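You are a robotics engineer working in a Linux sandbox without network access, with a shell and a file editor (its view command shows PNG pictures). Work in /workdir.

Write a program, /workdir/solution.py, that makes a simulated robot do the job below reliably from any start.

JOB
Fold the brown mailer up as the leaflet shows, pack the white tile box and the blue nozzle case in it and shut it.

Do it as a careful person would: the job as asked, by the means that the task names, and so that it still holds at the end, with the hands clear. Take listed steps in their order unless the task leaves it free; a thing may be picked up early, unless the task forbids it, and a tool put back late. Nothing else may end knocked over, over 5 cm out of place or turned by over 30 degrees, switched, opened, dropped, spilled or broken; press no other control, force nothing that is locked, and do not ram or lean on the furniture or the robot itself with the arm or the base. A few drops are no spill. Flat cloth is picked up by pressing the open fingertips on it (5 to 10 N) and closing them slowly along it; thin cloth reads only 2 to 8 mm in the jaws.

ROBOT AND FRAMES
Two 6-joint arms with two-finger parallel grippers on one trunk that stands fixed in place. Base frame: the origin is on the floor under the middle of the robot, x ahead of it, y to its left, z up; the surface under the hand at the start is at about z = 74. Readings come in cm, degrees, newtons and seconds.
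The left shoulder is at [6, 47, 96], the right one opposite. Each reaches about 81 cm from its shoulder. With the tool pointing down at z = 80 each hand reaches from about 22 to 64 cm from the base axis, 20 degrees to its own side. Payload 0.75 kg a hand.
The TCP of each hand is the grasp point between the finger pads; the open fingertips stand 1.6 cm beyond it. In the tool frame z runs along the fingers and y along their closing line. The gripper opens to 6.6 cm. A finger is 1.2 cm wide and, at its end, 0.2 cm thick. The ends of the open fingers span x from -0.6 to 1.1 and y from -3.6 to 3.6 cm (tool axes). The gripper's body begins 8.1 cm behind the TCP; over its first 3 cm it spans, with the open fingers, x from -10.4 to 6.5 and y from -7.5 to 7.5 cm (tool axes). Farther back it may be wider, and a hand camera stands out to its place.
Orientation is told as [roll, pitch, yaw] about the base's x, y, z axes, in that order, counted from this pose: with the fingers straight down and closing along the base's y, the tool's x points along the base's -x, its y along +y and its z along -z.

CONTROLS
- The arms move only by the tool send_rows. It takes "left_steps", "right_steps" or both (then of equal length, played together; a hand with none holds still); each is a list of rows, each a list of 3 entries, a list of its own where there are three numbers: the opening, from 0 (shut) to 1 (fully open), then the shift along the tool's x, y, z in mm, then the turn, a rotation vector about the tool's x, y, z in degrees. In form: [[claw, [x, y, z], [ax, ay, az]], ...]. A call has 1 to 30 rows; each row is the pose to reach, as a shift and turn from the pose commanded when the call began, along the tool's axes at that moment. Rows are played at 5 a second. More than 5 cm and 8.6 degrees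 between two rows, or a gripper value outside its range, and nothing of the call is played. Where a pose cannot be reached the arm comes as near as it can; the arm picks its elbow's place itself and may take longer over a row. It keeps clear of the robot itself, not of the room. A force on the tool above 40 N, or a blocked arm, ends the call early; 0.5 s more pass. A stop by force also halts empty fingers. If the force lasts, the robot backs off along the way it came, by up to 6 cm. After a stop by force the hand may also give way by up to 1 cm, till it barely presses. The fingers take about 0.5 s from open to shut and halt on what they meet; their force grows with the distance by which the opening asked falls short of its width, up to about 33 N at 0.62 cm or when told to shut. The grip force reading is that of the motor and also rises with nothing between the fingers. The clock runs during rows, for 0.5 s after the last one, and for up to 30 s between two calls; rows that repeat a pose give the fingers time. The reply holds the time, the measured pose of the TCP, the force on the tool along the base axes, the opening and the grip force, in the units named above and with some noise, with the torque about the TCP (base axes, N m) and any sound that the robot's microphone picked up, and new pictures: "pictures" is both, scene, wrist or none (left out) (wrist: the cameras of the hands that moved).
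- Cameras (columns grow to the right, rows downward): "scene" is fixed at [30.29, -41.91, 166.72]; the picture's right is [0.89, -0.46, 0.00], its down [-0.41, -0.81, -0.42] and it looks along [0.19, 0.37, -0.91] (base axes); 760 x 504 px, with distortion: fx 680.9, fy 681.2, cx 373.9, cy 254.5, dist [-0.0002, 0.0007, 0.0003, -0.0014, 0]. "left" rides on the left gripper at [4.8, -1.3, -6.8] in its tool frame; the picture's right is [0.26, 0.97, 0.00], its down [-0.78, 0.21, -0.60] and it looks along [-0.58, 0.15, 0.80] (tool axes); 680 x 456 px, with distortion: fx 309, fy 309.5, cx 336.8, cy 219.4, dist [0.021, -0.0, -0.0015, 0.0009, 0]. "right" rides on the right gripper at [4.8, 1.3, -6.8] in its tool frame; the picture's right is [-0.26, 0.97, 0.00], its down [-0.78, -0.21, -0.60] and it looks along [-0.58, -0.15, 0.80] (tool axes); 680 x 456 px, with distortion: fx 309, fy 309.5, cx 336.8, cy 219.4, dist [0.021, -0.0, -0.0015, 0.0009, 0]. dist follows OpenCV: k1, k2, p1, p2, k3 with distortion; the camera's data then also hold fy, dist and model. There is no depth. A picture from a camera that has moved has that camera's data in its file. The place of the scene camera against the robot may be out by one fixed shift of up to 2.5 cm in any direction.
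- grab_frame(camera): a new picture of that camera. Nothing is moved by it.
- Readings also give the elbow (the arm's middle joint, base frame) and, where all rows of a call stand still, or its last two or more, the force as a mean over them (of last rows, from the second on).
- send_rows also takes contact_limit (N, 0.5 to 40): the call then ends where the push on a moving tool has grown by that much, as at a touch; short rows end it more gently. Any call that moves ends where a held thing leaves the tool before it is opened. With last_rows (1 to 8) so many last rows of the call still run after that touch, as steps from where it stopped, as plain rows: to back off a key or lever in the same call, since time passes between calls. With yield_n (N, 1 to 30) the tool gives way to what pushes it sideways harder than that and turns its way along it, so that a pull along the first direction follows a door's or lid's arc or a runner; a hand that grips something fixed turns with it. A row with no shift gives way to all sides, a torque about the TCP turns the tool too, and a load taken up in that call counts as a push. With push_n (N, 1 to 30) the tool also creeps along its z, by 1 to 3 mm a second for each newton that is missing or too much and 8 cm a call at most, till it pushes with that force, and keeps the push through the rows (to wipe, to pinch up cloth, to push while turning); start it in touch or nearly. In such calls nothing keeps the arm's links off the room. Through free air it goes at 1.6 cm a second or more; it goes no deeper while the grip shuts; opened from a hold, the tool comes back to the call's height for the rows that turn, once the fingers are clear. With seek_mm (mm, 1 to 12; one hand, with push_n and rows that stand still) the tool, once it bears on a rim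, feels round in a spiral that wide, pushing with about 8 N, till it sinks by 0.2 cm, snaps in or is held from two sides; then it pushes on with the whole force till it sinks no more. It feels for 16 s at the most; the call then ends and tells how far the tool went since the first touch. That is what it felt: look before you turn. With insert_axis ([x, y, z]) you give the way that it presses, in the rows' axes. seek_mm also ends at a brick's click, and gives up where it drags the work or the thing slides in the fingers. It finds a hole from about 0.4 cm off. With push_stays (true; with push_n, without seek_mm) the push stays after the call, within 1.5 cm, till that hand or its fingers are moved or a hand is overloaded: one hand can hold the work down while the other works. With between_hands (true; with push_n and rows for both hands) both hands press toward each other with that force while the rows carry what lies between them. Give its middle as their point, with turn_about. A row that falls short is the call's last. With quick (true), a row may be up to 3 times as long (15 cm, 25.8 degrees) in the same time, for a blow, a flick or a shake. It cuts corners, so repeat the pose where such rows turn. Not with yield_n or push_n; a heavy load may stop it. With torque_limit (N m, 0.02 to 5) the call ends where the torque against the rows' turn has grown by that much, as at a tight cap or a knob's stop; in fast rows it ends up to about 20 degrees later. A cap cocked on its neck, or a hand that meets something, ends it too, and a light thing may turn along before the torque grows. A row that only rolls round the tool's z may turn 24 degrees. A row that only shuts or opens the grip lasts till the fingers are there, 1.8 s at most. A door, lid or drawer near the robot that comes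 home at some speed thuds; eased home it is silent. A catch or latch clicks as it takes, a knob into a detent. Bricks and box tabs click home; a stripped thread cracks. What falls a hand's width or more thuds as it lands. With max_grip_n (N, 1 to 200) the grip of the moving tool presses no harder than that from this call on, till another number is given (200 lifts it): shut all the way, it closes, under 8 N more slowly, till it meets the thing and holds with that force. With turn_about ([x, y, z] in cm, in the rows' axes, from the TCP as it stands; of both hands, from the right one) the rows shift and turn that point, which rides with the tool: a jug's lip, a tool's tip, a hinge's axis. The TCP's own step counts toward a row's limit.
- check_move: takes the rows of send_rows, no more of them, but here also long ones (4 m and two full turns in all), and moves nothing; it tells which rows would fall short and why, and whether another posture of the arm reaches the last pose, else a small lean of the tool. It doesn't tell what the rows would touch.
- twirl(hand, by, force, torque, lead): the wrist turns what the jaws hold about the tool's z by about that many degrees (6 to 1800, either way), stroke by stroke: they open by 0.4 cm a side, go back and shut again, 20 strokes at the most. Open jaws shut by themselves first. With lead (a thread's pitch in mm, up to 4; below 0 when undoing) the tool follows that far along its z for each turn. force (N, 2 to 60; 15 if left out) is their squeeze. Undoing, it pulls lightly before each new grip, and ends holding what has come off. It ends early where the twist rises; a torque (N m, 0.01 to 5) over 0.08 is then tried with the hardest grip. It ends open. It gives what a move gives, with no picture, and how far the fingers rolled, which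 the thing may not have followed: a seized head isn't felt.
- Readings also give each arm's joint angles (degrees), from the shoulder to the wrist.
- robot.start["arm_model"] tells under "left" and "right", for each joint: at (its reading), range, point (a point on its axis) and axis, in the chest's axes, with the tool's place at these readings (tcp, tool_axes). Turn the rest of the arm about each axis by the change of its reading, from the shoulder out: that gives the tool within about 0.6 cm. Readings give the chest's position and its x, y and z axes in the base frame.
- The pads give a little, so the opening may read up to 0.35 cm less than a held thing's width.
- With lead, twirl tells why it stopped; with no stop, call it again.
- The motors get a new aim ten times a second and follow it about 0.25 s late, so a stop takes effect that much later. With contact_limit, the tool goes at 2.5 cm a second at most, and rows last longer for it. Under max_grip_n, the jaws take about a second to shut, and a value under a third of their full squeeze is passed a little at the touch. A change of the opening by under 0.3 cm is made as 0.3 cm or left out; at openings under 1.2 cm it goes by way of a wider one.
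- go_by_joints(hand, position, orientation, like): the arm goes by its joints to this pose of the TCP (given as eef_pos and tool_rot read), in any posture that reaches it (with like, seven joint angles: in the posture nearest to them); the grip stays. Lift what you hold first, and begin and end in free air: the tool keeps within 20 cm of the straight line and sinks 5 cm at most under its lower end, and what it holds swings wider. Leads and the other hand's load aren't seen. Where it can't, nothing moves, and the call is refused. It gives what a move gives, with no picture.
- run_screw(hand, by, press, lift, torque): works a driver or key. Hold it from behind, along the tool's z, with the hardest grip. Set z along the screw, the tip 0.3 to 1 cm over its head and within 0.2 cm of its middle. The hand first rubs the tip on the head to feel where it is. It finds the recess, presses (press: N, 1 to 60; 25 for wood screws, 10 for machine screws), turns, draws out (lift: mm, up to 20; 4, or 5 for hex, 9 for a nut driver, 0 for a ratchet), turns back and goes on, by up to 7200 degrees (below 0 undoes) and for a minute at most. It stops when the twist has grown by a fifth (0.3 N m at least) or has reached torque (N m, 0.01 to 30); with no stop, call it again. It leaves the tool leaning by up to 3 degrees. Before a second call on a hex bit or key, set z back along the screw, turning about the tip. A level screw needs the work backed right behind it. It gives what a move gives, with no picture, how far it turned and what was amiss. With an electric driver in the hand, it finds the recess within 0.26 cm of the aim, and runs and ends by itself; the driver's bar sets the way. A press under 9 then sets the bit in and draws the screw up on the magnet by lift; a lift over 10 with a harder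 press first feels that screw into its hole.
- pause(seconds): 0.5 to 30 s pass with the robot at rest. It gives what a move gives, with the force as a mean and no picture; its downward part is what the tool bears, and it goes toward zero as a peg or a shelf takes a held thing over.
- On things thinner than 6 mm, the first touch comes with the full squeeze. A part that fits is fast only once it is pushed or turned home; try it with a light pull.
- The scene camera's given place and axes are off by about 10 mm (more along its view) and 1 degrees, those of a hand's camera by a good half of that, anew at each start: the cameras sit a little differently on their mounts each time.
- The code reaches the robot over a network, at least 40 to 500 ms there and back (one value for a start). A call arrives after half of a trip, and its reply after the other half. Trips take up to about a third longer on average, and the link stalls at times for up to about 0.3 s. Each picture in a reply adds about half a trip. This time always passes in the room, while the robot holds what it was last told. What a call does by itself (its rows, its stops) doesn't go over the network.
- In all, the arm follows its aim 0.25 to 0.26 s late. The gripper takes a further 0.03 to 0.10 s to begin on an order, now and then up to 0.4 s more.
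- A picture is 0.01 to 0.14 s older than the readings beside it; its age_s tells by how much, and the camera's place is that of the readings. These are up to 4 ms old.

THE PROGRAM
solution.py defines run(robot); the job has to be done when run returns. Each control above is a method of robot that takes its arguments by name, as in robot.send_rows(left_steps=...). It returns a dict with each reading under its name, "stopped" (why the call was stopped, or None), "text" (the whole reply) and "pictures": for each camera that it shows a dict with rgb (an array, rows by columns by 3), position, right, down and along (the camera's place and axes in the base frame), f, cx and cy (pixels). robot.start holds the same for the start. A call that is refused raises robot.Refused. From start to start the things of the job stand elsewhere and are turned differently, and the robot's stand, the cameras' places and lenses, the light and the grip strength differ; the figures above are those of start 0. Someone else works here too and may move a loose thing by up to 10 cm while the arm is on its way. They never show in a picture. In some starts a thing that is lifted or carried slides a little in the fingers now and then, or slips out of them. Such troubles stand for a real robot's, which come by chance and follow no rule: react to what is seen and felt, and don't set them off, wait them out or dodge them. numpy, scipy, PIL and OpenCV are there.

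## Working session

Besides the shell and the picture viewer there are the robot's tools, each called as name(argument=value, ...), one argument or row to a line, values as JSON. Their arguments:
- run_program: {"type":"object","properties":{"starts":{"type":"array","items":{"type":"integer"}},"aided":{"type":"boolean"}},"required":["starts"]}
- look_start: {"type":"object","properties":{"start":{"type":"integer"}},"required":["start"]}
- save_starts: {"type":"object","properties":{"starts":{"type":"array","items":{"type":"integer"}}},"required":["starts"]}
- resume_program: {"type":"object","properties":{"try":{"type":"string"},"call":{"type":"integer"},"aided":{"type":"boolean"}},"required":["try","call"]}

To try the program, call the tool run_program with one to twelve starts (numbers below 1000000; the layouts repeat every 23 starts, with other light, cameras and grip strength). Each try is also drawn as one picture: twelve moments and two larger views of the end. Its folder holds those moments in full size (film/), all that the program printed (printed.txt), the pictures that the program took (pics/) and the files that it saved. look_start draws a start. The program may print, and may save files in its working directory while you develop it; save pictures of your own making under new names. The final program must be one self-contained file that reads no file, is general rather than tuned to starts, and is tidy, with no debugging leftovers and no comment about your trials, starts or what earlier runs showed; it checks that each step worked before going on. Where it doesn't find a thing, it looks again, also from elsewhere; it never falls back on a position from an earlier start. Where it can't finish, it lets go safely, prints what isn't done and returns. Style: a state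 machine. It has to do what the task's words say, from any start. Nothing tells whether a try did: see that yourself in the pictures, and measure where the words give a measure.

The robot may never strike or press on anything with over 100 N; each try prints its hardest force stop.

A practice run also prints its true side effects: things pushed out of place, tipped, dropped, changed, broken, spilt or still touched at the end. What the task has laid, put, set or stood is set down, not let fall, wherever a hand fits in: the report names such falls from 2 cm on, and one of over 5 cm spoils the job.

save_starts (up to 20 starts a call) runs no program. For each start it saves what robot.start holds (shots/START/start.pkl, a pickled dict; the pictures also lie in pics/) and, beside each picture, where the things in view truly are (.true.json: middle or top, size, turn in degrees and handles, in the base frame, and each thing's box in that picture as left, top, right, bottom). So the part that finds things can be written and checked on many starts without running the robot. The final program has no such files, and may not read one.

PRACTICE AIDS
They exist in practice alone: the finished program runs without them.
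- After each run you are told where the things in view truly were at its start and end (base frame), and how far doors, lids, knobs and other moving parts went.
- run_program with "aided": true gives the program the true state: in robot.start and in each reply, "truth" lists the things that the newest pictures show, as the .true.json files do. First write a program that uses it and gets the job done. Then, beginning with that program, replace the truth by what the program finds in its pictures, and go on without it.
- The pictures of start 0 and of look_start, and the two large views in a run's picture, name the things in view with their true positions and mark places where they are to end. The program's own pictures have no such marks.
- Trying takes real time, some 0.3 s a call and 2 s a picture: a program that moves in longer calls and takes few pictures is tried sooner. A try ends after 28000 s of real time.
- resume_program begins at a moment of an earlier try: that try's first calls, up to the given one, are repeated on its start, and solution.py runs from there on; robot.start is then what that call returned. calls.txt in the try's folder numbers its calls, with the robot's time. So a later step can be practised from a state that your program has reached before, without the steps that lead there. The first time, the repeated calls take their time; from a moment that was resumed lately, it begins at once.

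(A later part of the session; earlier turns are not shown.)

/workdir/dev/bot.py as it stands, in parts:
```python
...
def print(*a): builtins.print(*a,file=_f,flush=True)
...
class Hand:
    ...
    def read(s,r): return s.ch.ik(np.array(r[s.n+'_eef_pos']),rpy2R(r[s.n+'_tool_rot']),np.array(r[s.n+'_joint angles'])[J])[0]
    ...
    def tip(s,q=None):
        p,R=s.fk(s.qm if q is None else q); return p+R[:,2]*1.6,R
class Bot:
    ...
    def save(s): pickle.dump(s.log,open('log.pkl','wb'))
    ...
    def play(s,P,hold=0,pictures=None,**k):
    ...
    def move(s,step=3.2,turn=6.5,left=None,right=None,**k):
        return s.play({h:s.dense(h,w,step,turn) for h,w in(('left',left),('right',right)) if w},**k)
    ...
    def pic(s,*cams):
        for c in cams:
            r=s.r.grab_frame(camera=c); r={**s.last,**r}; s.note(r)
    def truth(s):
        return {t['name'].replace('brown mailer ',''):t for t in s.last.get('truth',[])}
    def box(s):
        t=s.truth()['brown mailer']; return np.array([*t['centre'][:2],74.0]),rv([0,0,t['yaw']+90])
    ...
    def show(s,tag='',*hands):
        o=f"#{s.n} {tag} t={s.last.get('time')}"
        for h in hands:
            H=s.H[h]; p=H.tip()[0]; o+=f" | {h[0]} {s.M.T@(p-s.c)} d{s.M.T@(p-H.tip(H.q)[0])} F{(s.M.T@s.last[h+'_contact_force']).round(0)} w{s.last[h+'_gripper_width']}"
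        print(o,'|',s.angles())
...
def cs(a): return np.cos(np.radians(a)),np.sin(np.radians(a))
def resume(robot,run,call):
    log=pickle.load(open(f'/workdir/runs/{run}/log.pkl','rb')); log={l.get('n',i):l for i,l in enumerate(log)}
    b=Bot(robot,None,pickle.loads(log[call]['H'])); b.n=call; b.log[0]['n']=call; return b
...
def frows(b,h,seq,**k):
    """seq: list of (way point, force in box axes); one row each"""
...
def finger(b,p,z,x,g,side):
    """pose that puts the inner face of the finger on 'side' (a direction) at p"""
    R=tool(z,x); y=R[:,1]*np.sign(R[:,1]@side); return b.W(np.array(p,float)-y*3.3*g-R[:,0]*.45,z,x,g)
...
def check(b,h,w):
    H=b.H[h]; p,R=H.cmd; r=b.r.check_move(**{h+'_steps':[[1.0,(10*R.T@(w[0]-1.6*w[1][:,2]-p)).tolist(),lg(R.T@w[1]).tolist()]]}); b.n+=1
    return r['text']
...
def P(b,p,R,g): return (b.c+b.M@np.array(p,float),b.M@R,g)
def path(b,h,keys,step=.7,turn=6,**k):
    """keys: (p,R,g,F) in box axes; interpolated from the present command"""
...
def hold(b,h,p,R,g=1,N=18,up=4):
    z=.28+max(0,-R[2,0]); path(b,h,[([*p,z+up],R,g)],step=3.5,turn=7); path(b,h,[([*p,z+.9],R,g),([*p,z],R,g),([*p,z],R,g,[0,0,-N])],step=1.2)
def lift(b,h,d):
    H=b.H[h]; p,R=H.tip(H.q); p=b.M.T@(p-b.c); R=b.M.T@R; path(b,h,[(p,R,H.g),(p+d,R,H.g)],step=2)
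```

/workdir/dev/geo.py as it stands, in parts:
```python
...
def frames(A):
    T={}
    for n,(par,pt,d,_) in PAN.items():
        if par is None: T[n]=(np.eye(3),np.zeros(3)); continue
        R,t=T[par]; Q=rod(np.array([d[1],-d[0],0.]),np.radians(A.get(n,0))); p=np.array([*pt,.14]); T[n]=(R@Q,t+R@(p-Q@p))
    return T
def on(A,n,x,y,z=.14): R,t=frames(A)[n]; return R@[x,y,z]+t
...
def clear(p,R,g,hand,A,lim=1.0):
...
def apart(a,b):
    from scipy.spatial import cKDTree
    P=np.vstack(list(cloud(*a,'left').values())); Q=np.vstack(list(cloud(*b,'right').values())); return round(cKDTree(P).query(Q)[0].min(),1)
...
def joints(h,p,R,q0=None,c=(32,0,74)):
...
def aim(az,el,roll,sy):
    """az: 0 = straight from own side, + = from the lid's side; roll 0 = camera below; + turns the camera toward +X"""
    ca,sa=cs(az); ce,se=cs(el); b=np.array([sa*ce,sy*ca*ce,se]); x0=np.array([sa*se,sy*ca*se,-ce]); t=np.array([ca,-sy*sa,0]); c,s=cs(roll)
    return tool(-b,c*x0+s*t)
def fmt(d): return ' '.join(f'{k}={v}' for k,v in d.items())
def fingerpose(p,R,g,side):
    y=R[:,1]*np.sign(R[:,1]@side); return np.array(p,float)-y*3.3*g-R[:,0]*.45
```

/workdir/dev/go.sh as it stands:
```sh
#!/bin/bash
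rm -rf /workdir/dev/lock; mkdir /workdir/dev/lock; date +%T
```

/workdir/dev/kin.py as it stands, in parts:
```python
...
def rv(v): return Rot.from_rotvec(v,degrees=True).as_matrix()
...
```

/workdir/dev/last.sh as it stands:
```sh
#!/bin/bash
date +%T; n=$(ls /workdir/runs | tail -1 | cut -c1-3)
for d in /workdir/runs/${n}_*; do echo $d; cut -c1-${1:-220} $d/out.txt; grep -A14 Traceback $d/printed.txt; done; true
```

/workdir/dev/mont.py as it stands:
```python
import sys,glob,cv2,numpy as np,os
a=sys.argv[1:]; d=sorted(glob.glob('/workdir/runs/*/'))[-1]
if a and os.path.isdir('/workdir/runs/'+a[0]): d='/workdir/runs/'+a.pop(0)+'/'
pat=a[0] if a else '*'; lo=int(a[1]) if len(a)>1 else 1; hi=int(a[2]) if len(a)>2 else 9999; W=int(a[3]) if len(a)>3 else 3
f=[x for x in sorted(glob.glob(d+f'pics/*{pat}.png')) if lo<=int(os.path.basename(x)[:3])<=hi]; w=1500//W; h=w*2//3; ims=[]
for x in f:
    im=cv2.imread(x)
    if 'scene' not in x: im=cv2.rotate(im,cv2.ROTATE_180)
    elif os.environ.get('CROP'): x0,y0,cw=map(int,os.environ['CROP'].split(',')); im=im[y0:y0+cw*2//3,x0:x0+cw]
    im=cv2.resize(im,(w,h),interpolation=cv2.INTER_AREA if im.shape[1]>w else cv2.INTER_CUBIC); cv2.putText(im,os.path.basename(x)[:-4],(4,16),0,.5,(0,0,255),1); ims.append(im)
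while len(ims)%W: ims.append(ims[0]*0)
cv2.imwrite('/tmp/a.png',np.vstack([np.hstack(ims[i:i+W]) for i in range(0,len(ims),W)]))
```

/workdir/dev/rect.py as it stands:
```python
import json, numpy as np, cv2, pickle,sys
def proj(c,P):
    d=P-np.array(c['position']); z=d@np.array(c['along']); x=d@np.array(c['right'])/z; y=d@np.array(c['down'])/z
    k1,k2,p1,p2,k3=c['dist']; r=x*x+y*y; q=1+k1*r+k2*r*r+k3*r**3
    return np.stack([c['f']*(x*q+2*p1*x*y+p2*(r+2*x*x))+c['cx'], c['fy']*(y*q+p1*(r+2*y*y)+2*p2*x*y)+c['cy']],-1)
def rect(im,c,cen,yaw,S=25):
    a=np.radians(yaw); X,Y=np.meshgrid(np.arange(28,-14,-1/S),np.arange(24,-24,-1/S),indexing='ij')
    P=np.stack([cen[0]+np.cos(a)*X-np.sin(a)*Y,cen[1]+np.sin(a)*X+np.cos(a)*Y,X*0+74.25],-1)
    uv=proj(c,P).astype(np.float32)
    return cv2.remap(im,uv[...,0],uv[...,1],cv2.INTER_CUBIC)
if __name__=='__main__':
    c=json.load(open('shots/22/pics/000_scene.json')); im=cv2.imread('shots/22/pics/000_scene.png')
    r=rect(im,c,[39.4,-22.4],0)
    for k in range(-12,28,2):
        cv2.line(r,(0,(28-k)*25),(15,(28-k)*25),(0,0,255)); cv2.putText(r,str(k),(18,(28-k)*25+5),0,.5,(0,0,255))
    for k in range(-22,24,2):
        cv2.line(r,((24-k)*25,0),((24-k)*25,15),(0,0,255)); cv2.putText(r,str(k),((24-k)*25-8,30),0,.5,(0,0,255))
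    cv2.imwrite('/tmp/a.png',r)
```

resume_program(
  try="024_start11",
  call=37,
  aided=true,
)

```text
start 11: the program ran to its end; ended at 101 s after 11 calls; force stops 0; side effects: lab mailer is still touched; picture: runs/025_start11/film.png
truly, at the start (base frame, cm): brown mailer middle [32.0, 5.1, 74.1], turned -94.0 degrees; white tile box middle [40.5, 28.8, 74.8], turned -66.0 degrees; brown mailer inside top [32.4, 5.1, 74.3], turned -94.0 degrees; blue nozzle case middle [42.2, -24.0, 74.9], turned -121.0 degrees; brown mailer right inner wall middle [30.8, -13.0, 74.1], turned to -0.0 degrees (shut 90.0, open 0.0); brown mailer right wall top middle [31.0, -9.7, 74.1], turned to -0.0 degrees (shut 90.0, open 0.0); brown mailer left inner wall middle [33.2, 23.1, 74.1], turned to -0.0 degrees (shut 90.0, open 0.0); brown mailer right outer wall middle [31.2, -6.3, 74.1], turned to -0.0 degrees (shut 90.0, open 0.0); brown mailer right back ear middle [38.9, -5.4, 74.1], turned to 0.0 degrees (shut 90.0, open 0.0); brown mailer left wall top middle [33.0, 19.8, 74.1], turned to -0.0 degrees (shut 90.0, open 0.0); brown mailer left back ear middle [40.2, 14.6, 74.1], turned to 0.0 degrees (shut 90.0, open 0.0); brown mailer left outer wall middle [32.8, 16.5, 74.1], turned to -0.0 degrees (shut 90.0, open 0.0); brown mailer right front ear middle [23.8, -4.4, 74.1], turned to -0.0 degrees (shut 90.0, open 0.0); brown mailer left lid wing middle [47.8, 13.5, 74.1], turned to 0.0 degrees (shut 90.0, open 0.0); brown mailer right lid wing middle [46.5, -5.3, 74.1], turned to 0.0 degrees (shut 90.0, open 0.0); brown mailer back wall middle [39.7, 4.6, 74.1], turned to -0.0 degrees (shut 90.0, open 0.0)
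truly, at the end (base frame, cm): brown mailer middle [32.6, 5.4, 74.1], turned -91.0 degrees; white tile box middle [40.5, 28.8, 74.8], turned -66.0 degrees; brown mailer inside top [33.0, 5.4, 74.3], turned -91.0 degrees; blue nozzle case middle [42.2, -24.0, 74.9], turned -121.0 degrees; brown mailer back wall middle [39.3, 5.2, 76.4], turned to 47.9 degrees (shut 90.0, open 0.0); brown mailer front wall middle [24.9, 5.6, 74.1], turned to 0.0 degrees (shut 90.0, open 0.0); brown mailer right front ear middle [24.8, -3.6, 75.8], turned to 56.3 degrees (shut 90.0, open 0.0); brown mailer left back ear middle [39.4, 15.2, 76.3], turned to 0.0 degrees (shut 90.0, open 0.0); brown mailer left outer wall middle [32.8, 16.8, 74.2], turned to 0.4 degrees (shut 90.0, open 0.0); brown mailer right back ear middle [37.8, -4.1, 77.3], turned to 46.4 degrees (shut 90.0, open 0.0); brown mailer lid middle [44.4, 5.1, 82.0], turned to -0.6 degrees (shut 90.0, open 0.0); brown mailer right outer wall middle [32.3, -6.0, 74.2], turned to 0.4 degrees (shut 90.0, open 0.0); brown mailer left front ear middle [25.3, 15.6, 74.2], turned to 0.1 degrees (shut 90.0, open 0.0); brown mailer right wall top middle [32.2, -9.4, 74.2], turned to -0.0 degrees (shut 90.0, open 0.0); brown mailer left wall top middle [32.9, 20.1, 74.2], turned to -0.0 degrees (shut 90.0, open 0.0); brown mailer left lid wing middle [44.5, 14.5, 81.9], turned to 0.0 degrees (shut 90.0, open 0.0)
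truly, parts that move: brown mailer right inner wall turns from 90 (shut) to 0 (open) degrees: -0 at the start, -0 to -0 on the way, -0 at the end; brown mailer right wall top turns from 90 (shut) to 0 (open) degrees: -0 at the start, -0 to -0 on the way, -0 at the end; brown mailer left inner wall turns from 90 (shut) to 0 (open) degrees: -0 at the start, -0 to -0 on the way, -0 at the end; brown mailer right outer wall turns from 90 (shut) to 0 (open) degrees: -0 at the start, -0 to 0.5 on the way, 0.4 at the end; brown mailer right back ear turns from 90 (shut) to 0 (open) degrees: 0 at the start, 0 to 46.4 on the way, 46.4 at the end; brown mailer left wall top turns from 90 (shut) to 0 (open) degrees: -0 at the start, -0 to -0 on the way, -0 at the end; brown mailer left back ear turns from 90 (shut) to 0 (open) degrees: 0 at the start, 0 to 0 on the way, 0 at the end; brown mailer left outer wall turns from 90 (shut) to 0 (open) degrees: -0 at the start, -0 to 0.5 on the way, 0.4 at the end
```

```bash
cd /workdir; dev/last.sh; CROP=180,120,360 python3 dev/mont.py '*' 30 999 3
```

```text
09:52:42
/workdir/runs/025_start11
#39 in t=86.6 | r [-7.84 -7.35  3.1 ] d[-0.08  0.11  0.03] F[-4. -7.  4.] w6.59 | box[32.6, 5.3, 74.1] -91.0 t0 RFE=32 BW=48 RBE=46 L=-1
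  !! ["right hand out of reach, approached as far as the arm can: row 1 (row 1: the arm would meet the robot's body; short by 0.5 cm and 0.0 degrees)"]
#40 root t=87.8 | r [-7.85 -7.32  3.05] d[0. 0. 0.] F[-1. -6.  4.] w6.59 | box[32.6, 5.3, 74.1] -91.0 t0 RFE=31 BW=48 RBE=46 L=-1
#41 up t=90.3 | r [-8.19 -4.81  5.24] d[-0.14  1.25  1.37] F[ 1. -2. -9.] w6.59 | box[32.6, 5.4, 74.1] -91.0 t0 RFE=125 BW=48 RBE=46 L=-1
#42 25 t=91.7 | r [-6.5  -4.62  5.56] d[1.77 0.57 1.45] F[-1. -2. -7.] w6.59 | box[32.6, 5.4, 74.1] -91.0 t0 RFE=127 BW=48 RBE=46 L=-1
#43 45 t=93.3 | r [-4.44 -5.64  6.75] d[ 3.13 -0.4   1.13] F[  5.   6. -10.] w6.59 | box[32.6, 5.4, 74.1] -91.0 t0 BW=48 RFE=106 FW=1 RBE=46 L=-1
#44 70 t=95.0 | r [-2.64 -6.39  7.52] d[ 3.28 -1.05  0.37] F[  3.   4. -10.] w6.59 | box[32.6, 5.4, 74.1] -91.0 t0 BW=48 RFE=68 FW=1 RBE=46 L=-1
#45 94 t=96.7 | r [-0.7  -6.62  8.1 ] d[ 3.15 -1.23  0.16] F[ 2.  0. -9.] w6.59 | box[32.6, 5.4, 74.1] -91.0 t0 BW=48 FW=1 RBE=46 RFE=68 L=-1 RLW=1
#47 out t=100.4 | r [ -8.6  -10.74   9.47] d[ 0.01  0.1  -0.05] F[ 3.  6. -9.] w6.59 | box[32.6, 5.4, 74.1] -91.0 t0 BW=48 RFE=56 RBE=46 L=-1
```

```bash
cd /workdir; python3 - <<'E'
import json,glob,numpy as np
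for s in range(23):
    T={}
    for f in glob.glob(f'shots/{s}/pics/*.true.json'):
        for t in json.load(open(f))['things']: T[t['name']]=t
    if s==0: print(list(T))
    m=T.get('brown mailer')
    if not m: print(s,list(T)); continue
    c=np.array(m['centre'][:2]); a=np.radians(m['yaw']+90); M=np.array([[np.cos(a),-np.sin(a)],[np.sin(a),np.cos(a)]])
    o=f"{s:2d} {c} {m['yaw']+90:4.0f} "
    for n,t in T.items():
        if 'mailer' in n and 'leaf' not in n: continue
        p=np.array(t.get('centre',t.get('top'))[:2]); o+=f"| {n.split()[-1]} {p.round(0)} m{((p-c)@M).round(0)} {t.get('yaw',0)+90:.0f} "
    print(o)
E
python3 - <<'E'
import cv2,numpy as np,json,sys
sys.path.insert(0,'/workdir/dev')
from rect import proj
ims=[]
for s in range(23):
    c=json.load(open(f'/workdir/shots/{s}/pics/000_scene.json')); im=cv2.imread(f'/workdir/shots/{s}/pics/000_scene.png'); S=2.7
    X,Y=np.meshgrid(np.arange(90,8,-1/S),np.arange(55,-55,-1/S),indexing='ij'); uv=proj(c,np.stack([X,Y,X*0+74],-1)).astype(np.float32)
    r=cv2.remap(cv2.GaussianBlur(im,(0,0),.8),uv[...,0],uv[...,1],cv2.INTER_LINEAR)
    for x in(20,40,60,80): cv2.line(r,(int(52*S),int((90-x)*S)),(int(58*S),int((90-x)*S)),(0,0,255))
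    cv2.putText(r,str(s),(3,15),0,.6,(0,0,255),2); ims.append(r)
ims+= [ims[0]*0]*2
cv2.imwrite('/tmp/a.png',np.vstack([np.hstack(ims[i:i+5]) for i in range(0,25,5)]))
E
```

```text
['brown mailer', 'white tile box', 'brown mailer inside', 'blue nozzle case', 'brown mailer right inner wall', 'brown mailer right wall top', 'brown mailer right outer wall', 'brown mailer right front ear', 'brown mailer right back ear', 'brown mailer right lid wing', 'brown mailer left front ear', 'brown mailer front wall', 'brown mailer back wall', 'brown mailer left inner wall', 'brown mailer left wall top', 'brown mailer left outer wall']
 0 [ 39.3 -17.6]   -7 | box [44. 12.] m[ 1. 30.] 26 | case [ 60. -37.] m[ 23. -17.] 25 
 1 [26.6 -0.1]  -16 | box [28. 29.] m[-7. 28.] -25 | case [ 49. -28.] m[ 29. -21.] -18 
 2 [ 35.6 -19.1]   11 | box [45. 13.] m[15. 30.] 9 | case [ 58. -42.] m[ 17. -27.] 13 
 3 [27.4 -4.7]  -11 | box [36. 32.] m[ 1. 38.] -13 | case [ 33. -29.] m[ 10. -23.] -3 
 4 [ 38.1 -17. ]   -8 | box [50. 11.] m[ 8. 29.] -8 | case [ 51. -38.] m[ 16. -18.] 13 
 5 [30.4 24. ]   -3 | box [50. 41.] m[18. 18.] -22 | case [ 42. -12.] m[ 14. -35.] -41 
 6 [34.1 -6. ]  -16 | box [39. 29.] m[-5. 35.] -7 | case [ 29. -31.] m[  2. -26.] -27 
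 7 [28.7 -6.9]   -6 | box [41. 14.] m[10. 22.] 44 | case [ 46. -35.] m[ 21. -26.] 6 
 8 [28.1 -3.3]   17 | box [48. 23.] m[26. 19.] 18 | case [ 40. -26.] m[  4. -25.] -35 
 9 [ 41.  -14.8]  -16 | box [44. 15.] m[-5. 30.] 12 | case [ 49. -41.] m[ 15. -23.] -29 
10 [31.  -5.9]  -17 | box [27. 23.] m[-12.  26.] 47 | case [ 32. -38.] m[ 11. -30.] -39 
11 [32.   5.1]   -4 | box [40. 29.] m[ 7. 24.] 24 | case [ 42. -24.] m[ 12. -28.] -31 
12 [ 36.8 -14.6]   18 | box [48. 13.] m[19. 23.] -18 | case [ 33. -51.] m[-15. -34.] 26 
13 [35.6 -4.4]  -25 | box [42. 24.] m[-6. 29.] 26 | case [ 51. -26.] m[ 23. -13.] -7 
14 [29.6  4.8]   25 | box [33. 32.] m[14. 23.] 9 | case [ 43. -24.] m[  0. -32.] -23 
15 [30.4 -5.7]  -60 | box [59.  9.] m[ 1. 32.] -19 | case [ 31. -30.] m[ 21. -11.] -19 | leaflet [ 66. -33.] m[42. 18.] -39 
16 [ 38.3 -14. ]   32 | box [43.  9.] m[16. 17.] -2 | case [ 58. -41.] m[  2. -33.] -16 
17 [35.8  5.3]   11 | box [29. 34.] m[-1. 30.] 42 | case [ 42. -28.] m[  0. -34.] -32 
18 [ 36.2 -18.1]   31 | box [44.  8.] m[21. 18.] 35 | case [ 50. -40.] m[  0. -26.] 26 
19 [ 32.6 -13.8]   11 | box [37. 14.] m[10. 26.] 19 | case [ 42. -44.] m[  3. -31.] 21 
20 [25.  -0.1]   31 | box [46. 22.] m[29.  8.] 17 | case [ 37. -28.] m[ -4. -30.] -10 
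21 [ 38.8 -25.5]   15 | box [54. 13.] m[25. 33.] 7 | case [ 50. -39.] m[  8. -16.] 5 
22 [ 39.4 -22.4]    0 | box [46.  8.] m[ 6. 31.] -5 | case [ 52. -39.] m[ 12. -17.] 1 
```

View /tmp/a.png

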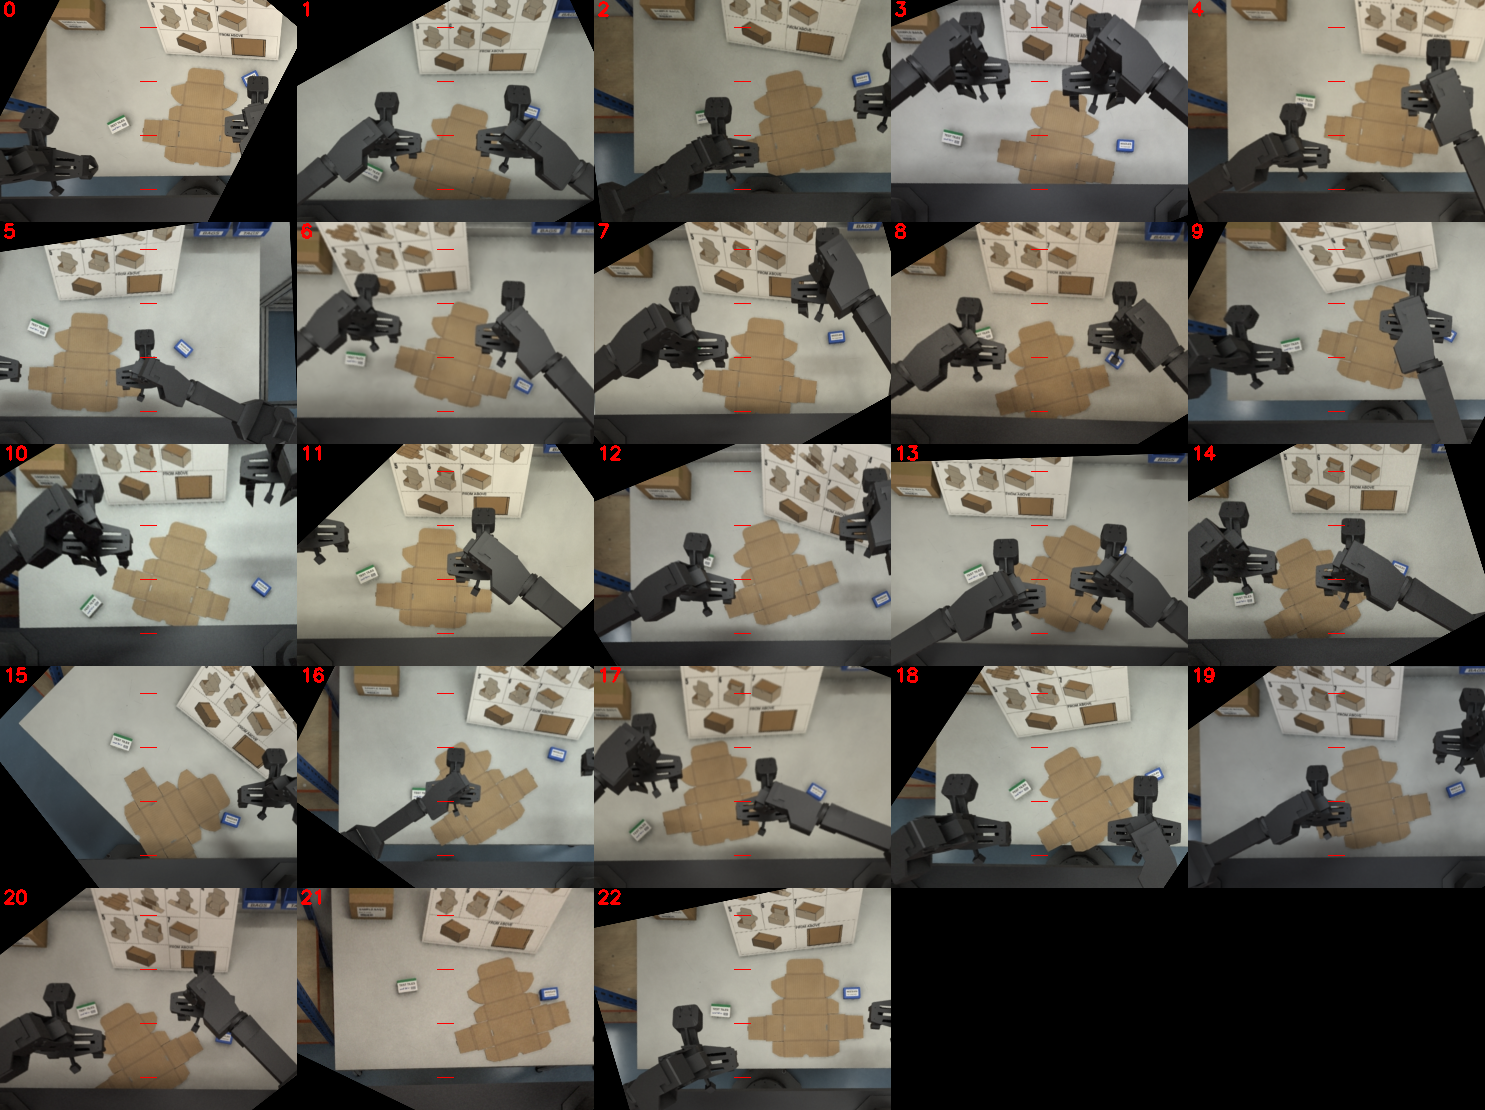

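```bash
cd /workdir; cat >> dev/bot.py <<'E'
def tipb(b,h): return b.M.T@(b.H[h].tip()[0]-b.c)
def lag(b,h): H=b.H[h]; return b.M.T@(H.tip(H.q)[0]-H.tip()[0])
def pry2(b,h,hinge,out,L,R,top,F,T=0,fade=(15,60),tries=3):
    hinge=np.array(hinge,float); out=np.array(out,float); up=np.array([0,0,1.]); H=b.H[h]; Z=[0,0,0]
    d=lambda t: out*cs(t)[0]+up*cs(t)[1]; at=lambda r,t,dz=0: finger(b,hinge+r*d(t)+up*dz,R[:,2],R[:,0],1,out)
    f=lambda t: -F*np.interp(t,fade,(1,.3))*d(t)+T*min(1,t/10)*d(t+90)
    for k in range(tries):
        b.move(**{h:[at(L+.6,0,2),at(L+.6,0,.8)]},step=2)
        seq=[(at(L+.55,0,dz),Z) for dz in(.4,.1,-.15)]+[(at(L+v,0,-.15),-up*2) for v in(.4,.2,0)]+[(at(L,0,-.15),-up*2-out*F*k) for k in(.25,.5,.75,1,1)]
        seq+=[(at(L,t),f(t)) for t in np.arange(0,1.1,.15)/L*57.3]; frows(b,h,seq); b.show('edge',h); t=1.05/L*57.3
        if np.linalg.norm(lag(b,h))<1.2:
            ts=np.arange(1.3,L*np.radians(top),.3)/L*57.3; t=ts[-1]
            frows(b,h,[(at(L,t),f(t)) for t in ts]); b.show('pried',h)
            if np.linalg.norm(lag(b,h))<1.5: return True
        frows(b,h,[(at(L,t),f(t)*k) for k in(.66,.33,0)]+[(at(L+v,t),Z) for v in(.4,.8)]); b.show('off',h); b.c,b.M=b.box()
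    return False
E
cat > solution.py <<'E'
import sys; sys.path.insert(0,'/workdir/dev')
from bot import *
def run(robot):
    b=resume(robot,'021_start11',28); b.c,b.M=b.box(); h='right'
    try: body(b,robot,h)
    finally: b.save()
def body(b,robot,h):
    lift(b,'left',[0,0,3]); Rh=aim(0,58,0,1); hold(b,'left',[.5,2],Rh,.9,N=7,up=3)
    path(b,'left',[([2.7,2,.55],Rh,.9,[3,0,-7])],step=.3); b.show('drag','left')
    p=tipb(b,'left'); path(b,'left',[([p[0],2,.55],Rh,.9,[0,0,-18])]); b.show('held','left'); b.c,b.M=b.box()
    R=rv([0,-10,0])@aim(0,80,0,-1)
    for x in(0,-1.5,-3): print(x,check(b,h,P(b,[-8+x,-2.5,.5],R,1))[:150])
    path(b,h,[([0,-12,11],aim(10,65,0,-1),1),([-7,-4,6],R,1)],step=3)
    if not pry2(b,h,[-4.64,-2.3,0],[-1,0,0],6.06,R,55,7,3): return
    def wall(th,r,g,N):
        A={'F':th}; n=frames(A)['F'][0]@[0,0,-1]; return fingerpose(on(A,'F',-4.64-r,-2.3,-.05),R,g,[-1,0,0]),R,g,-n*N
    for a in((70,5.6,.7,3.5),(85,5,.5,3.5),(100,5,.5,3.5)):
        path(b,h,[wall(*a)],step=.4); b.show(f'{a[0]}',h)
    path(b,h,[wall(70,5.3,.7,1.5),wall(45,6,.9,0)],step=.8); lift(b,h,[0,-2,5]); b.show('out',h); b.pic('scene')
    b.c,b.M=b.box(); fw=b.truth()['front wall']['now']
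    if fw<40: return
    def ear(ph,off=0,d=(0,0,0)):
        A={'F':fw-ph/25,'rFE':ph}; R=aim(-10,42,-90,-1); return on(A,'rFE',-7.7,-11,-.25-off)-R[:,0]*.45+d,R,0
    p,R,g=ear(0,1.3,(0,-4,1)); path(b,h,[([-5,-12,11],aim(0,70,-45,-1),1),(p+[0,0,4],R,0),(p,R,0)],step=3); path(b,h,[ear(0,1.3)],step=1.5)
    path(b,h,[ear(a) for a in(20,50,70,90,110,130,150,168)],step=.6); b.show('ear',h)
    path(b,h,[ear(130),ear(100),ear(70,.5),ear(60,1,(0,-4,3))],step=1.5); b.show('ear off',h)
    path(b,h,[([0,-14,9],aim(0,65,-90,-1),0)],step=3); b.pic('scene')
    lift(b,'left',[0,4,9]); b.c,b.M=b.box(); hold(b,h,[0,-10],aim(0,65,-90,-1),0,up=5)
    path(b,'left',[([-3,8,13],aim(0,65,-90,1),1),([-7,6,9],aim(0,65,-179,1),1)],step=3,turn=7); R=aim(0,65,180,1)
    path(b,'left',[([-7.2,3,2],R,1),([-7.2,3,1.3],R,1)],step=1.5); b.show('straddle','left')
    path(b,'left',[([-6.2,3,1.3],R,.6,[2,0,0]),([-5.2,3,1.3],R,.25,[3,0,0]),([-4.9,3,1.3],R,.15,[2,0,0])],step=.15); b.show('erect','left')
    H=b.H['left']; b.play({'left':[(H.q,0)]},hold=3,max_grip_n=20); b.show('pinch','left')
    path(b,'left',[([-4.7,3,.7],R,0,[0,0,-15])]); b.show('press','left'); b.pic('scene'); b.c,b.M=b.box()
    lift(b,h,[0,-3,5]); R=aim(0,72,-90,-1); path(b,h,[([-2,-19,6],R,1)],step=3)
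    if not pry2(b,h,[-2.3,-8.33,0],[0,-1,0],12.72,R,40,4.5,0,(5,45)): return
    p=tipb(b,h); path(b,h,[(p+[0,-.3,0],R,1),(p+[0,-2,1],R,1)],step=.5); b.show('off',h); b.pic('scene')
    def roll(o,P,I,el,g,a,N=0,off=.1):
        A={'rO':o,'rP':P,'rI':I}; R=aim(0,el,-90,-1); up=np.array([0,cs(el)[1],cs(el)[0]]); n=frames(A)['rI'][0]@[0,0,-1]
        return fingerpose(on(A,'rI',0,-15.1-a,-off),R,g,up),R,g,-n*N
    R=aim(0,45,-90,-1); path(b,h,[([0,-21,11],aim(0,60,-90,-1),1),([.45,-25,6],R,0),([.45,-22.5,1.2],R,0),([.45,-20.3,1.2],R,0)],step=1.5); b.show('under',h)
    for a in((30,0,0,45,0,4.5,.5),(60,5,0,45,0,3,1),(90,10,5,45,0,2.5,1),(90,50,10,50,.6,2.5,1),(90,85,10,60,.65,2.8,1),(90,90,40,76,.6,3.5,1),(90,90,70,86,.38,3.8,0)):
        path(b,h,[roll(*a)],step=.6); b.show(f'roll {a[:3]}',h)
    b.pic('scene')
    path(b,h,[roll(90,90,90,90,.14,3.8,0,0)]*3,step=.3); b.show('roll 180',h)
    H=b.H[h]; b.play({h:[(H.q,.08)]},hold=3,max_grip_n=15); b.show('squeeze',h); b.pic('scene','right')
    b.play({h:[(H.q,.4)]},hold=3); b.show('open',h); lift(b,h,[0,0,7]); b.show('up',h); b.pic('scene','right')
E
cd dev; python3 - <<'E'
from geo import *
R=rv([0,-10,0])@aim(0,80,0,-1); H=(np.array([.5,2,.55]),aim(0,58,0,1),.9)
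for th,r,g in((0,6.3,1),(55,6.06,1),(70,5.6,.7),(85,5,.5),(100,5,.5)):
    A={'F':th,'B':48}; p=fingerpose(on(A,'F',-4.64-r,-2.3,-.05),R,g,[-1,0,0]); print(th,p,joints('right',p,R,c=(34.5,5,74))[0].round(0),fmt(clear(p,R,g,'right',A)),apart(H,(p,R,g)))
E
cd ..; dev/go.sh
```

```text
0 [-7.7  -1.86  0.6 ] [ 70.  44.  82.  -9.  41. -15.]  0.8
55 [-5.04 -1.86  5.65] [ 67.  41.  78.  -7.  49. -20.] tip+/F=0.0 0.1
70 [-4.47 -1.86  5.82] [ 66.  41.  77.  -7.  49. -21.] tip+/F=-0.0 f+/F=0.8 0.2
85 [-3.65 -1.86  5.47] [ 65.  42.  76.  -6.  49. -22.] tip+/F=0.0 f+/F=0.3 0.1
100 [-2.35 -1.86  5.46] [ 64.  43.  74.  -6.  50. -23.] tip+/F=0.0 f+/F=0.5 0.1
09:54:40
```

```bash
cd /workdir/dev; python3 - <<'E'
from geo import *
for hr,he in((0,58),(0,45),(180,55),(180,48)):
 for rr in(0,180):
  R=rv([0,-10,0])@aim(0,78,rr,-1); H=(np.array([.5,2.5,.55]),aim(0,he,hr,1),.9); o=[]
  for th,r,g in((0,6.3,1),(55,6.06,1),(100,5,.5)):
    A={'F':th,'B':48}; p=fingerpose(on(A,'F',-4.64-r,-2.5,-.05),R,g,[-1,0,0]); o.append(apart(H,(p,R,g)))
  print(hr,he,rr,o,joints('right',p,R,c=(34.5,5,74))[0].round(0),joints('left',*H[:2],c=(34.5,5,74))[0].round(0),fmt(clear(*H,'left',{'B':48})))
E
```

```text
0 58 0 [np.float64(1.3), np.float64(0.5), np.float64(0.5)] [ 64.  41.  77.  -5.  47. -25.] [ 44.  36. 107.  61.  26. -99.] tip+/B=0.6 f+/B=0.8
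0 58 180 [np.float64(2.1), np.float64(1.4), np.float64(0.1)] [ 63.  40.  80.  -5.  45. 155.] [ 44.  36. 107.  61.  26. -99.] tip+/B=0.6 f+/B=0.8
0 45 0 [np.float64(3.6), np.float64(3.4), np.float64(0.7)] [ 64.  41.  77.  -5.  47. -25.] [  40.   38.  113.   95.   33. -137.] tip+/B=0.5 f+/table=0.6 f+/B=0.5 f-/table=0.6
0 45 180 [np.float64(4.7), np.float64(2.7), np.float64(1.5)] [ 63.  40.  80.  -5.  45. 155.] [  40.   38.  113.   95.   33. -137.] tip+/B=0.5 f+/table=0.6 f+/B=0.5 f-/table=0.6
180 55 0 [np.float64(1.6), np.float64(3.3), np.float64(3.0)] [ 64.  41.  77.  -5.  47. -25.] [ 43.  36. 109.  70.  26.  70.] tip-/B=0.8 f-/B=1.0
180 55 180 [np.float64(3.8), np.float64(4.1), np.float64(3.0)] [ 63.  40.  80.  -5.  45. 155.] [ 43.  36. 109.  70.  26.  70.] tip-/B=0.8 f-/B=1.0
180 48 0 [np.float64(3.0), np.float64(4.5), np.float64(4.2)] [ 64.  41.  77.  -5.  47. -25.] [ 41.  37. 112.  89.  30.  50.] tip-/B=0.8 f-/B=0.9
180 48 180 [np.float64(4.0), np.float64(5.3), np.float64(4.1)] [ 63.  40.  80.  -5.  45. 155.] [ 41.  37. 112.  89.  30.  50.] tip-/B=0.8 f-/B=0.9
```

```bash
cd /workdir; python3 - <<'E'
s=open('solution.py').read()
s=s.replace("lift(b,'left',[0,0,3]); Rh=aim(0,58,0,1); hold(b,'left',[.5,2],Rh,.9,N=7,up=3)","lift(b,'left',[0,0,3]); path(b,'left',[([-2,4,9],aim(0,60,-90,1),.9),([0,3,7],aim(0,55,-179,1),.9)],step=3,turn=7); Rh=aim(0,52,180,1); hold(b,'left',[.5,2.5],Rh,.9,N=7,up=3)")
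s=s.replace("[2.7,2,.55]","[2.7,2.5,.8]").replace("[p[0],2,.55]","[p[0],2.5,.8]").replace("aim(0,80,0,-1)","aim(0,78,0,-1)").replace("-2.3,0],[-1,0,0]","-2.5,0],[-1,0,0]").replace("-4.64-r,-2.3","-4.64-r,-2.5")
s=s.replace("path(b,'left',[([-3,8,13],aim(0,65,-90,1),1),([-7,6,9],aim(0,65,-179,1),1)],step=3,turn=7)","path(b,'left',[([-7,6,9],aim(0,65,-179,1),1)],step=3,turn=7)")
open('solution.py','w').write(s)
E
dev/go.sh
```

```text
09:55:01
```

resume_program(
  try="021_start11",
  call=28,
  aided=true,
)

```text
start 11: the program crashed; ended at 82 s after 13 calls; force stops 0; side effects: lab mailer is still touched; picture: runs/026_start11/film.png
truly, at the start (base frame, cm): brown mailer middle [32.0, 5.1, 74.1], turned -94.0 degrees; white tile box middle [40.5, 28.8, 74.8], turned -66.0 degrees; brown mailer inside top [32.4, 5.1, 74.3], turned -94.0 degrees; blue nozzle case middle [42.2, -24.0, 74.9], turned -121.0 degrees; brown mailer right inner wall middle [30.8, -13.0, 74.1], turned to -0.0 degrees (shut 90.0, open 0.0); brown mailer right wall top middle [31.0, -9.7, 74.1], turned to -0.0 degrees (shut 90.0, open 0.0); brown mailer left inner wall middle [33.2, 23.1, 74.1], turned to -0.0 degrees (shut 90.0, open 0.0); brown mailer right outer wall middle [31.2, -6.3, 74.1], turned to -0.0 degrees (shut 90.0, open 0.0); brown mailer right back ear middle [38.9, -5.4, 74.1], turned to 0.0 degrees (shut 90.0, open 0.0); brown mailer left wall top middle [33.0, 19.8, 74.1], turned to -0.0 degrees (shut 90.0, open 0.0); brown mailer left back ear middle [40.2, 14.6, 74.1], turned to 0.0 degrees (shut 90.0, open 0.0); brown mailer left outer wall middle [32.8, 16.5, 74.1], turned to -0.0 degrees (shut 90.0, open 0.0); brown mailer right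 front ear middle [23.8, -4.4, 74.1], turned to -0.0 degrees (shut 90.0, open 0.0); brown mailer left lid wing middle [47.8, 13.5, 74.1], turned to 0.0 degrees (shut 90.0, open 0.0); brown mailer right lid wing middle [46.5, -5.3, 74.1], turned to 0.0 degrees (shut 90.0, open 0.0); brown mailer back wall middle [39.7, 4.6, 74.1], turned to -0.0 degrees (shut 90.0, open 0.0)
truly, at the end (base frame, cm): brown mailer middle [35.0, 5.6, 74.1], turned -90.0 degrees; white tile box middle [40.6, 28.9, 74.8], turned -65.0 degrees; brown mailer inside top [35.4, 5.6, 74.3], turned -90.0 degrees; blue nozzle case middle [42.2, -24.0, 74.9], turned -121.0 degrees; brown mailer front wall middle [27.3, 5.6, 74.2], turned to 0.0 degrees (shut 90.0, open 0.0); brown mailer back wall middle [41.8, 5.6, 76.4], turned to 46.3 degrees (shut 90.0, open 0.0); brown mailer left outer wall middle [35.1, 17.0, 74.2], turned to 0.1 degrees (shut 90.0, open 0.0); brown mailer right front ear middle [27.4, -4.4, 74.2], turned to 0.0 degrees (shut 90.0, open 0.0); brown mailer left back ear middle [41.7, 15.6, 76.2], turned to 0.0 degrees (shut 90.0, open 0.0); brown mailer left front ear middle [27.5, 15.6, 74.2], turned to 0.1 degrees (shut 90.0, open 0.0); brown mailer left wall top middle [35.1, 20.4, 74.2], turned to 0.0 degrees (shut 90.0, open 0.0); brown mailer right outer wall middle [34.9, -5.8, 74.2], turned to 0.1 degrees (shut 90.0, open 0.0); brown mailer lid middle [47.0, 5.5, 81.8], turned to -0.5 degrees (shut 90.0, open 0.0); brown mailer right back ear middle [40.6, -3.8, 77.2], turned to 46.3 degrees (shut 90.0, open 0.0); brown mailer left lid wing middle [47.0, 14.9, 81.7], turned to 0.0 degrees (shut 90.0, open 0.0); brown mailer left inner wall middle [35.1, 23.7,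 74.2], turned to 0.0 degrees (shut 90.0, open 0.0)
truly, parts that move: brown mailer right inner wall turns from 90 (shut) to 0 (open) degrees: -0 at the start, -0 to -0 on the way, -0 at the end; brown mailer right wall top turns from 90 (shut) to 0 (open) degrees: -0 at the start, -0 to -0 on the way, -0 at the end; brown mailer left inner wall turns from 90 (shut) to 0 (open) degrees: -0 at the start, -0 to -0 on the way, 0 at the end; brown mailer right outer wall turns from 90 (shut) to 0 (open) degrees: -0 at the start, -0 to 0.5 on the way, 0.1 at the end; brown mailer right back ear turns from 90 (shut) to 0 (open) degrees: 0 at the start, 0 to 93.7 on the way, 46.3 at the end; brown mailer left wall top turns from 90 (shut) to 0 (open) degrees: -0 at the start, -0 to -0 on the way, 0 at the end; brown mailer left back ear turns from 90 (shut) to 0 (open) degrees: 0 at the start, 0 to 0 on the way, 0 at the end; brown mailer left outer wall turns from 90 (shut) to 0 (open) degrees: -0 at the start, -0 to 0.5 on the way, 0.1 at the end
Traceback (most recent call last):
  File "solution.py", line 5, in run
    try: body(b,robot,h)
         ~~~~^^^^^^^^^^^
  File "solution.py", line 14, in body
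    if not pry2(b,h,[-4.64,-2.5,0],[-1,0,0],6.06,R,55,7,3): return
           ~~~~^^^^^^^^^^^^^^^^^^^^^^^^^^^^^^^^^^^^^^^^^^^
  File "/workdir/dev/bot.py", line 196, in pry2
    frows(b,h,[(at(L,t),f(t)) for t in ts]); b.show('pried',h)
    ~~~~~^^^^^^^^^^^^^^^^^^^^^^^^^^^^^^^^^^
  File "/workdir/dev/bot.py", line 124, in frows
    r=b.note(b.r.send_rows(**{h+'_steps':rows},**k))
             ~~~~~~~~~~~~~^^^^^^^^^^^^^^^^^^^^^^^^^
Refused: row 1 steps farther than a row can; nothing moved
```

```bash
cd /workdir; dev/last.sh; CROP=180,120,360 python3 dev/mont.py '*' 30 999 3
```

```text
09:57:29
/workdir/runs/026_start11
#33 drag t=72.8 | l [3.42 2.99 0.44] d[ 0.72  0.49 -0.36] F[-8.  3.  8.] w6.04 | box[34.9, 5.5, 74.1] -90.0 t0 BW=46 RBE=46 RLW=1
#34 held t=74.3 | l [3.45 2.95 0.39] d[ 0.03  0.45 -0.41] F[-6.  2. 24.] w6.01 | box[35.0, 5.6, 74.1] -90.0 t0 BW=46 RBE=46 RLW=1
0 every row is in reach
-1.5 right hand would fall short: row 1 (row 1: the arm would meet the robot's body; short by 1.1 cm and 2.0 degrees; no clear posture reaches the last pos
-3 right hand would fall short: row 1 (row 1: the arm would meet the robot's body; short by 2.9 cm and 6.0 degrees; no clear posture reaches the last pos
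  !! ["right hand out of reach, approached as far as the arm can: row 4 (row 4: the arm would meet the robot's body; short by 0.5 cm and 1.0 degrees)"]
#40 edge t=81.5 | r [-7.84 -1.67  0.74] d[0. 0. 0.] F[ -4. -12.   4.] w6.59 | box[35.0, 5.6, 74.1] -90.0 t0 BW=46 RBE=46
Traceback (most recent call last):
  File "solution.py", line 5, in run
    try: body(b,robot,h)
         ~~~~^^^^^^^^^^^
  File "solution.py", line 14, in body
    if not pry2(b,h,[-4.64,-2.5,0],[-1,0,0],6.06,R,55,7,3): return
           ~~~~^^^^^^^^^^^^^^^^^^^^^^^^^^^^^^^^^^^^^^^^^^^
  File "/workdir/dev/bot.py", line 196, in pry2
    frows(b,h,[(at(L,t),f(t)) for t in ts]); b.show('pried',h)
    ~~~~~^^^^^^^^^^^^^^^^^^^^^^^^^^^^^^^^^^
  File "/workdir/dev/bot.py", line 124, in frowsTraceback (most recent call last):
  File "/workdir/dev/mont.py", line 12, in <module>
    cv2.imwrite('/tmp/a.png',np.vstack([np.hstack(ims[i:i+W]) for i in range(0,len(ims),W)]))
                             ~~~~~~~~~^^^^^^^^^^^^^^^^^^^^^^^^^^^^^^^^^^^^^^^^^^^^^^^^^^^^^^
ValueError: need at least one array to concatenate
```

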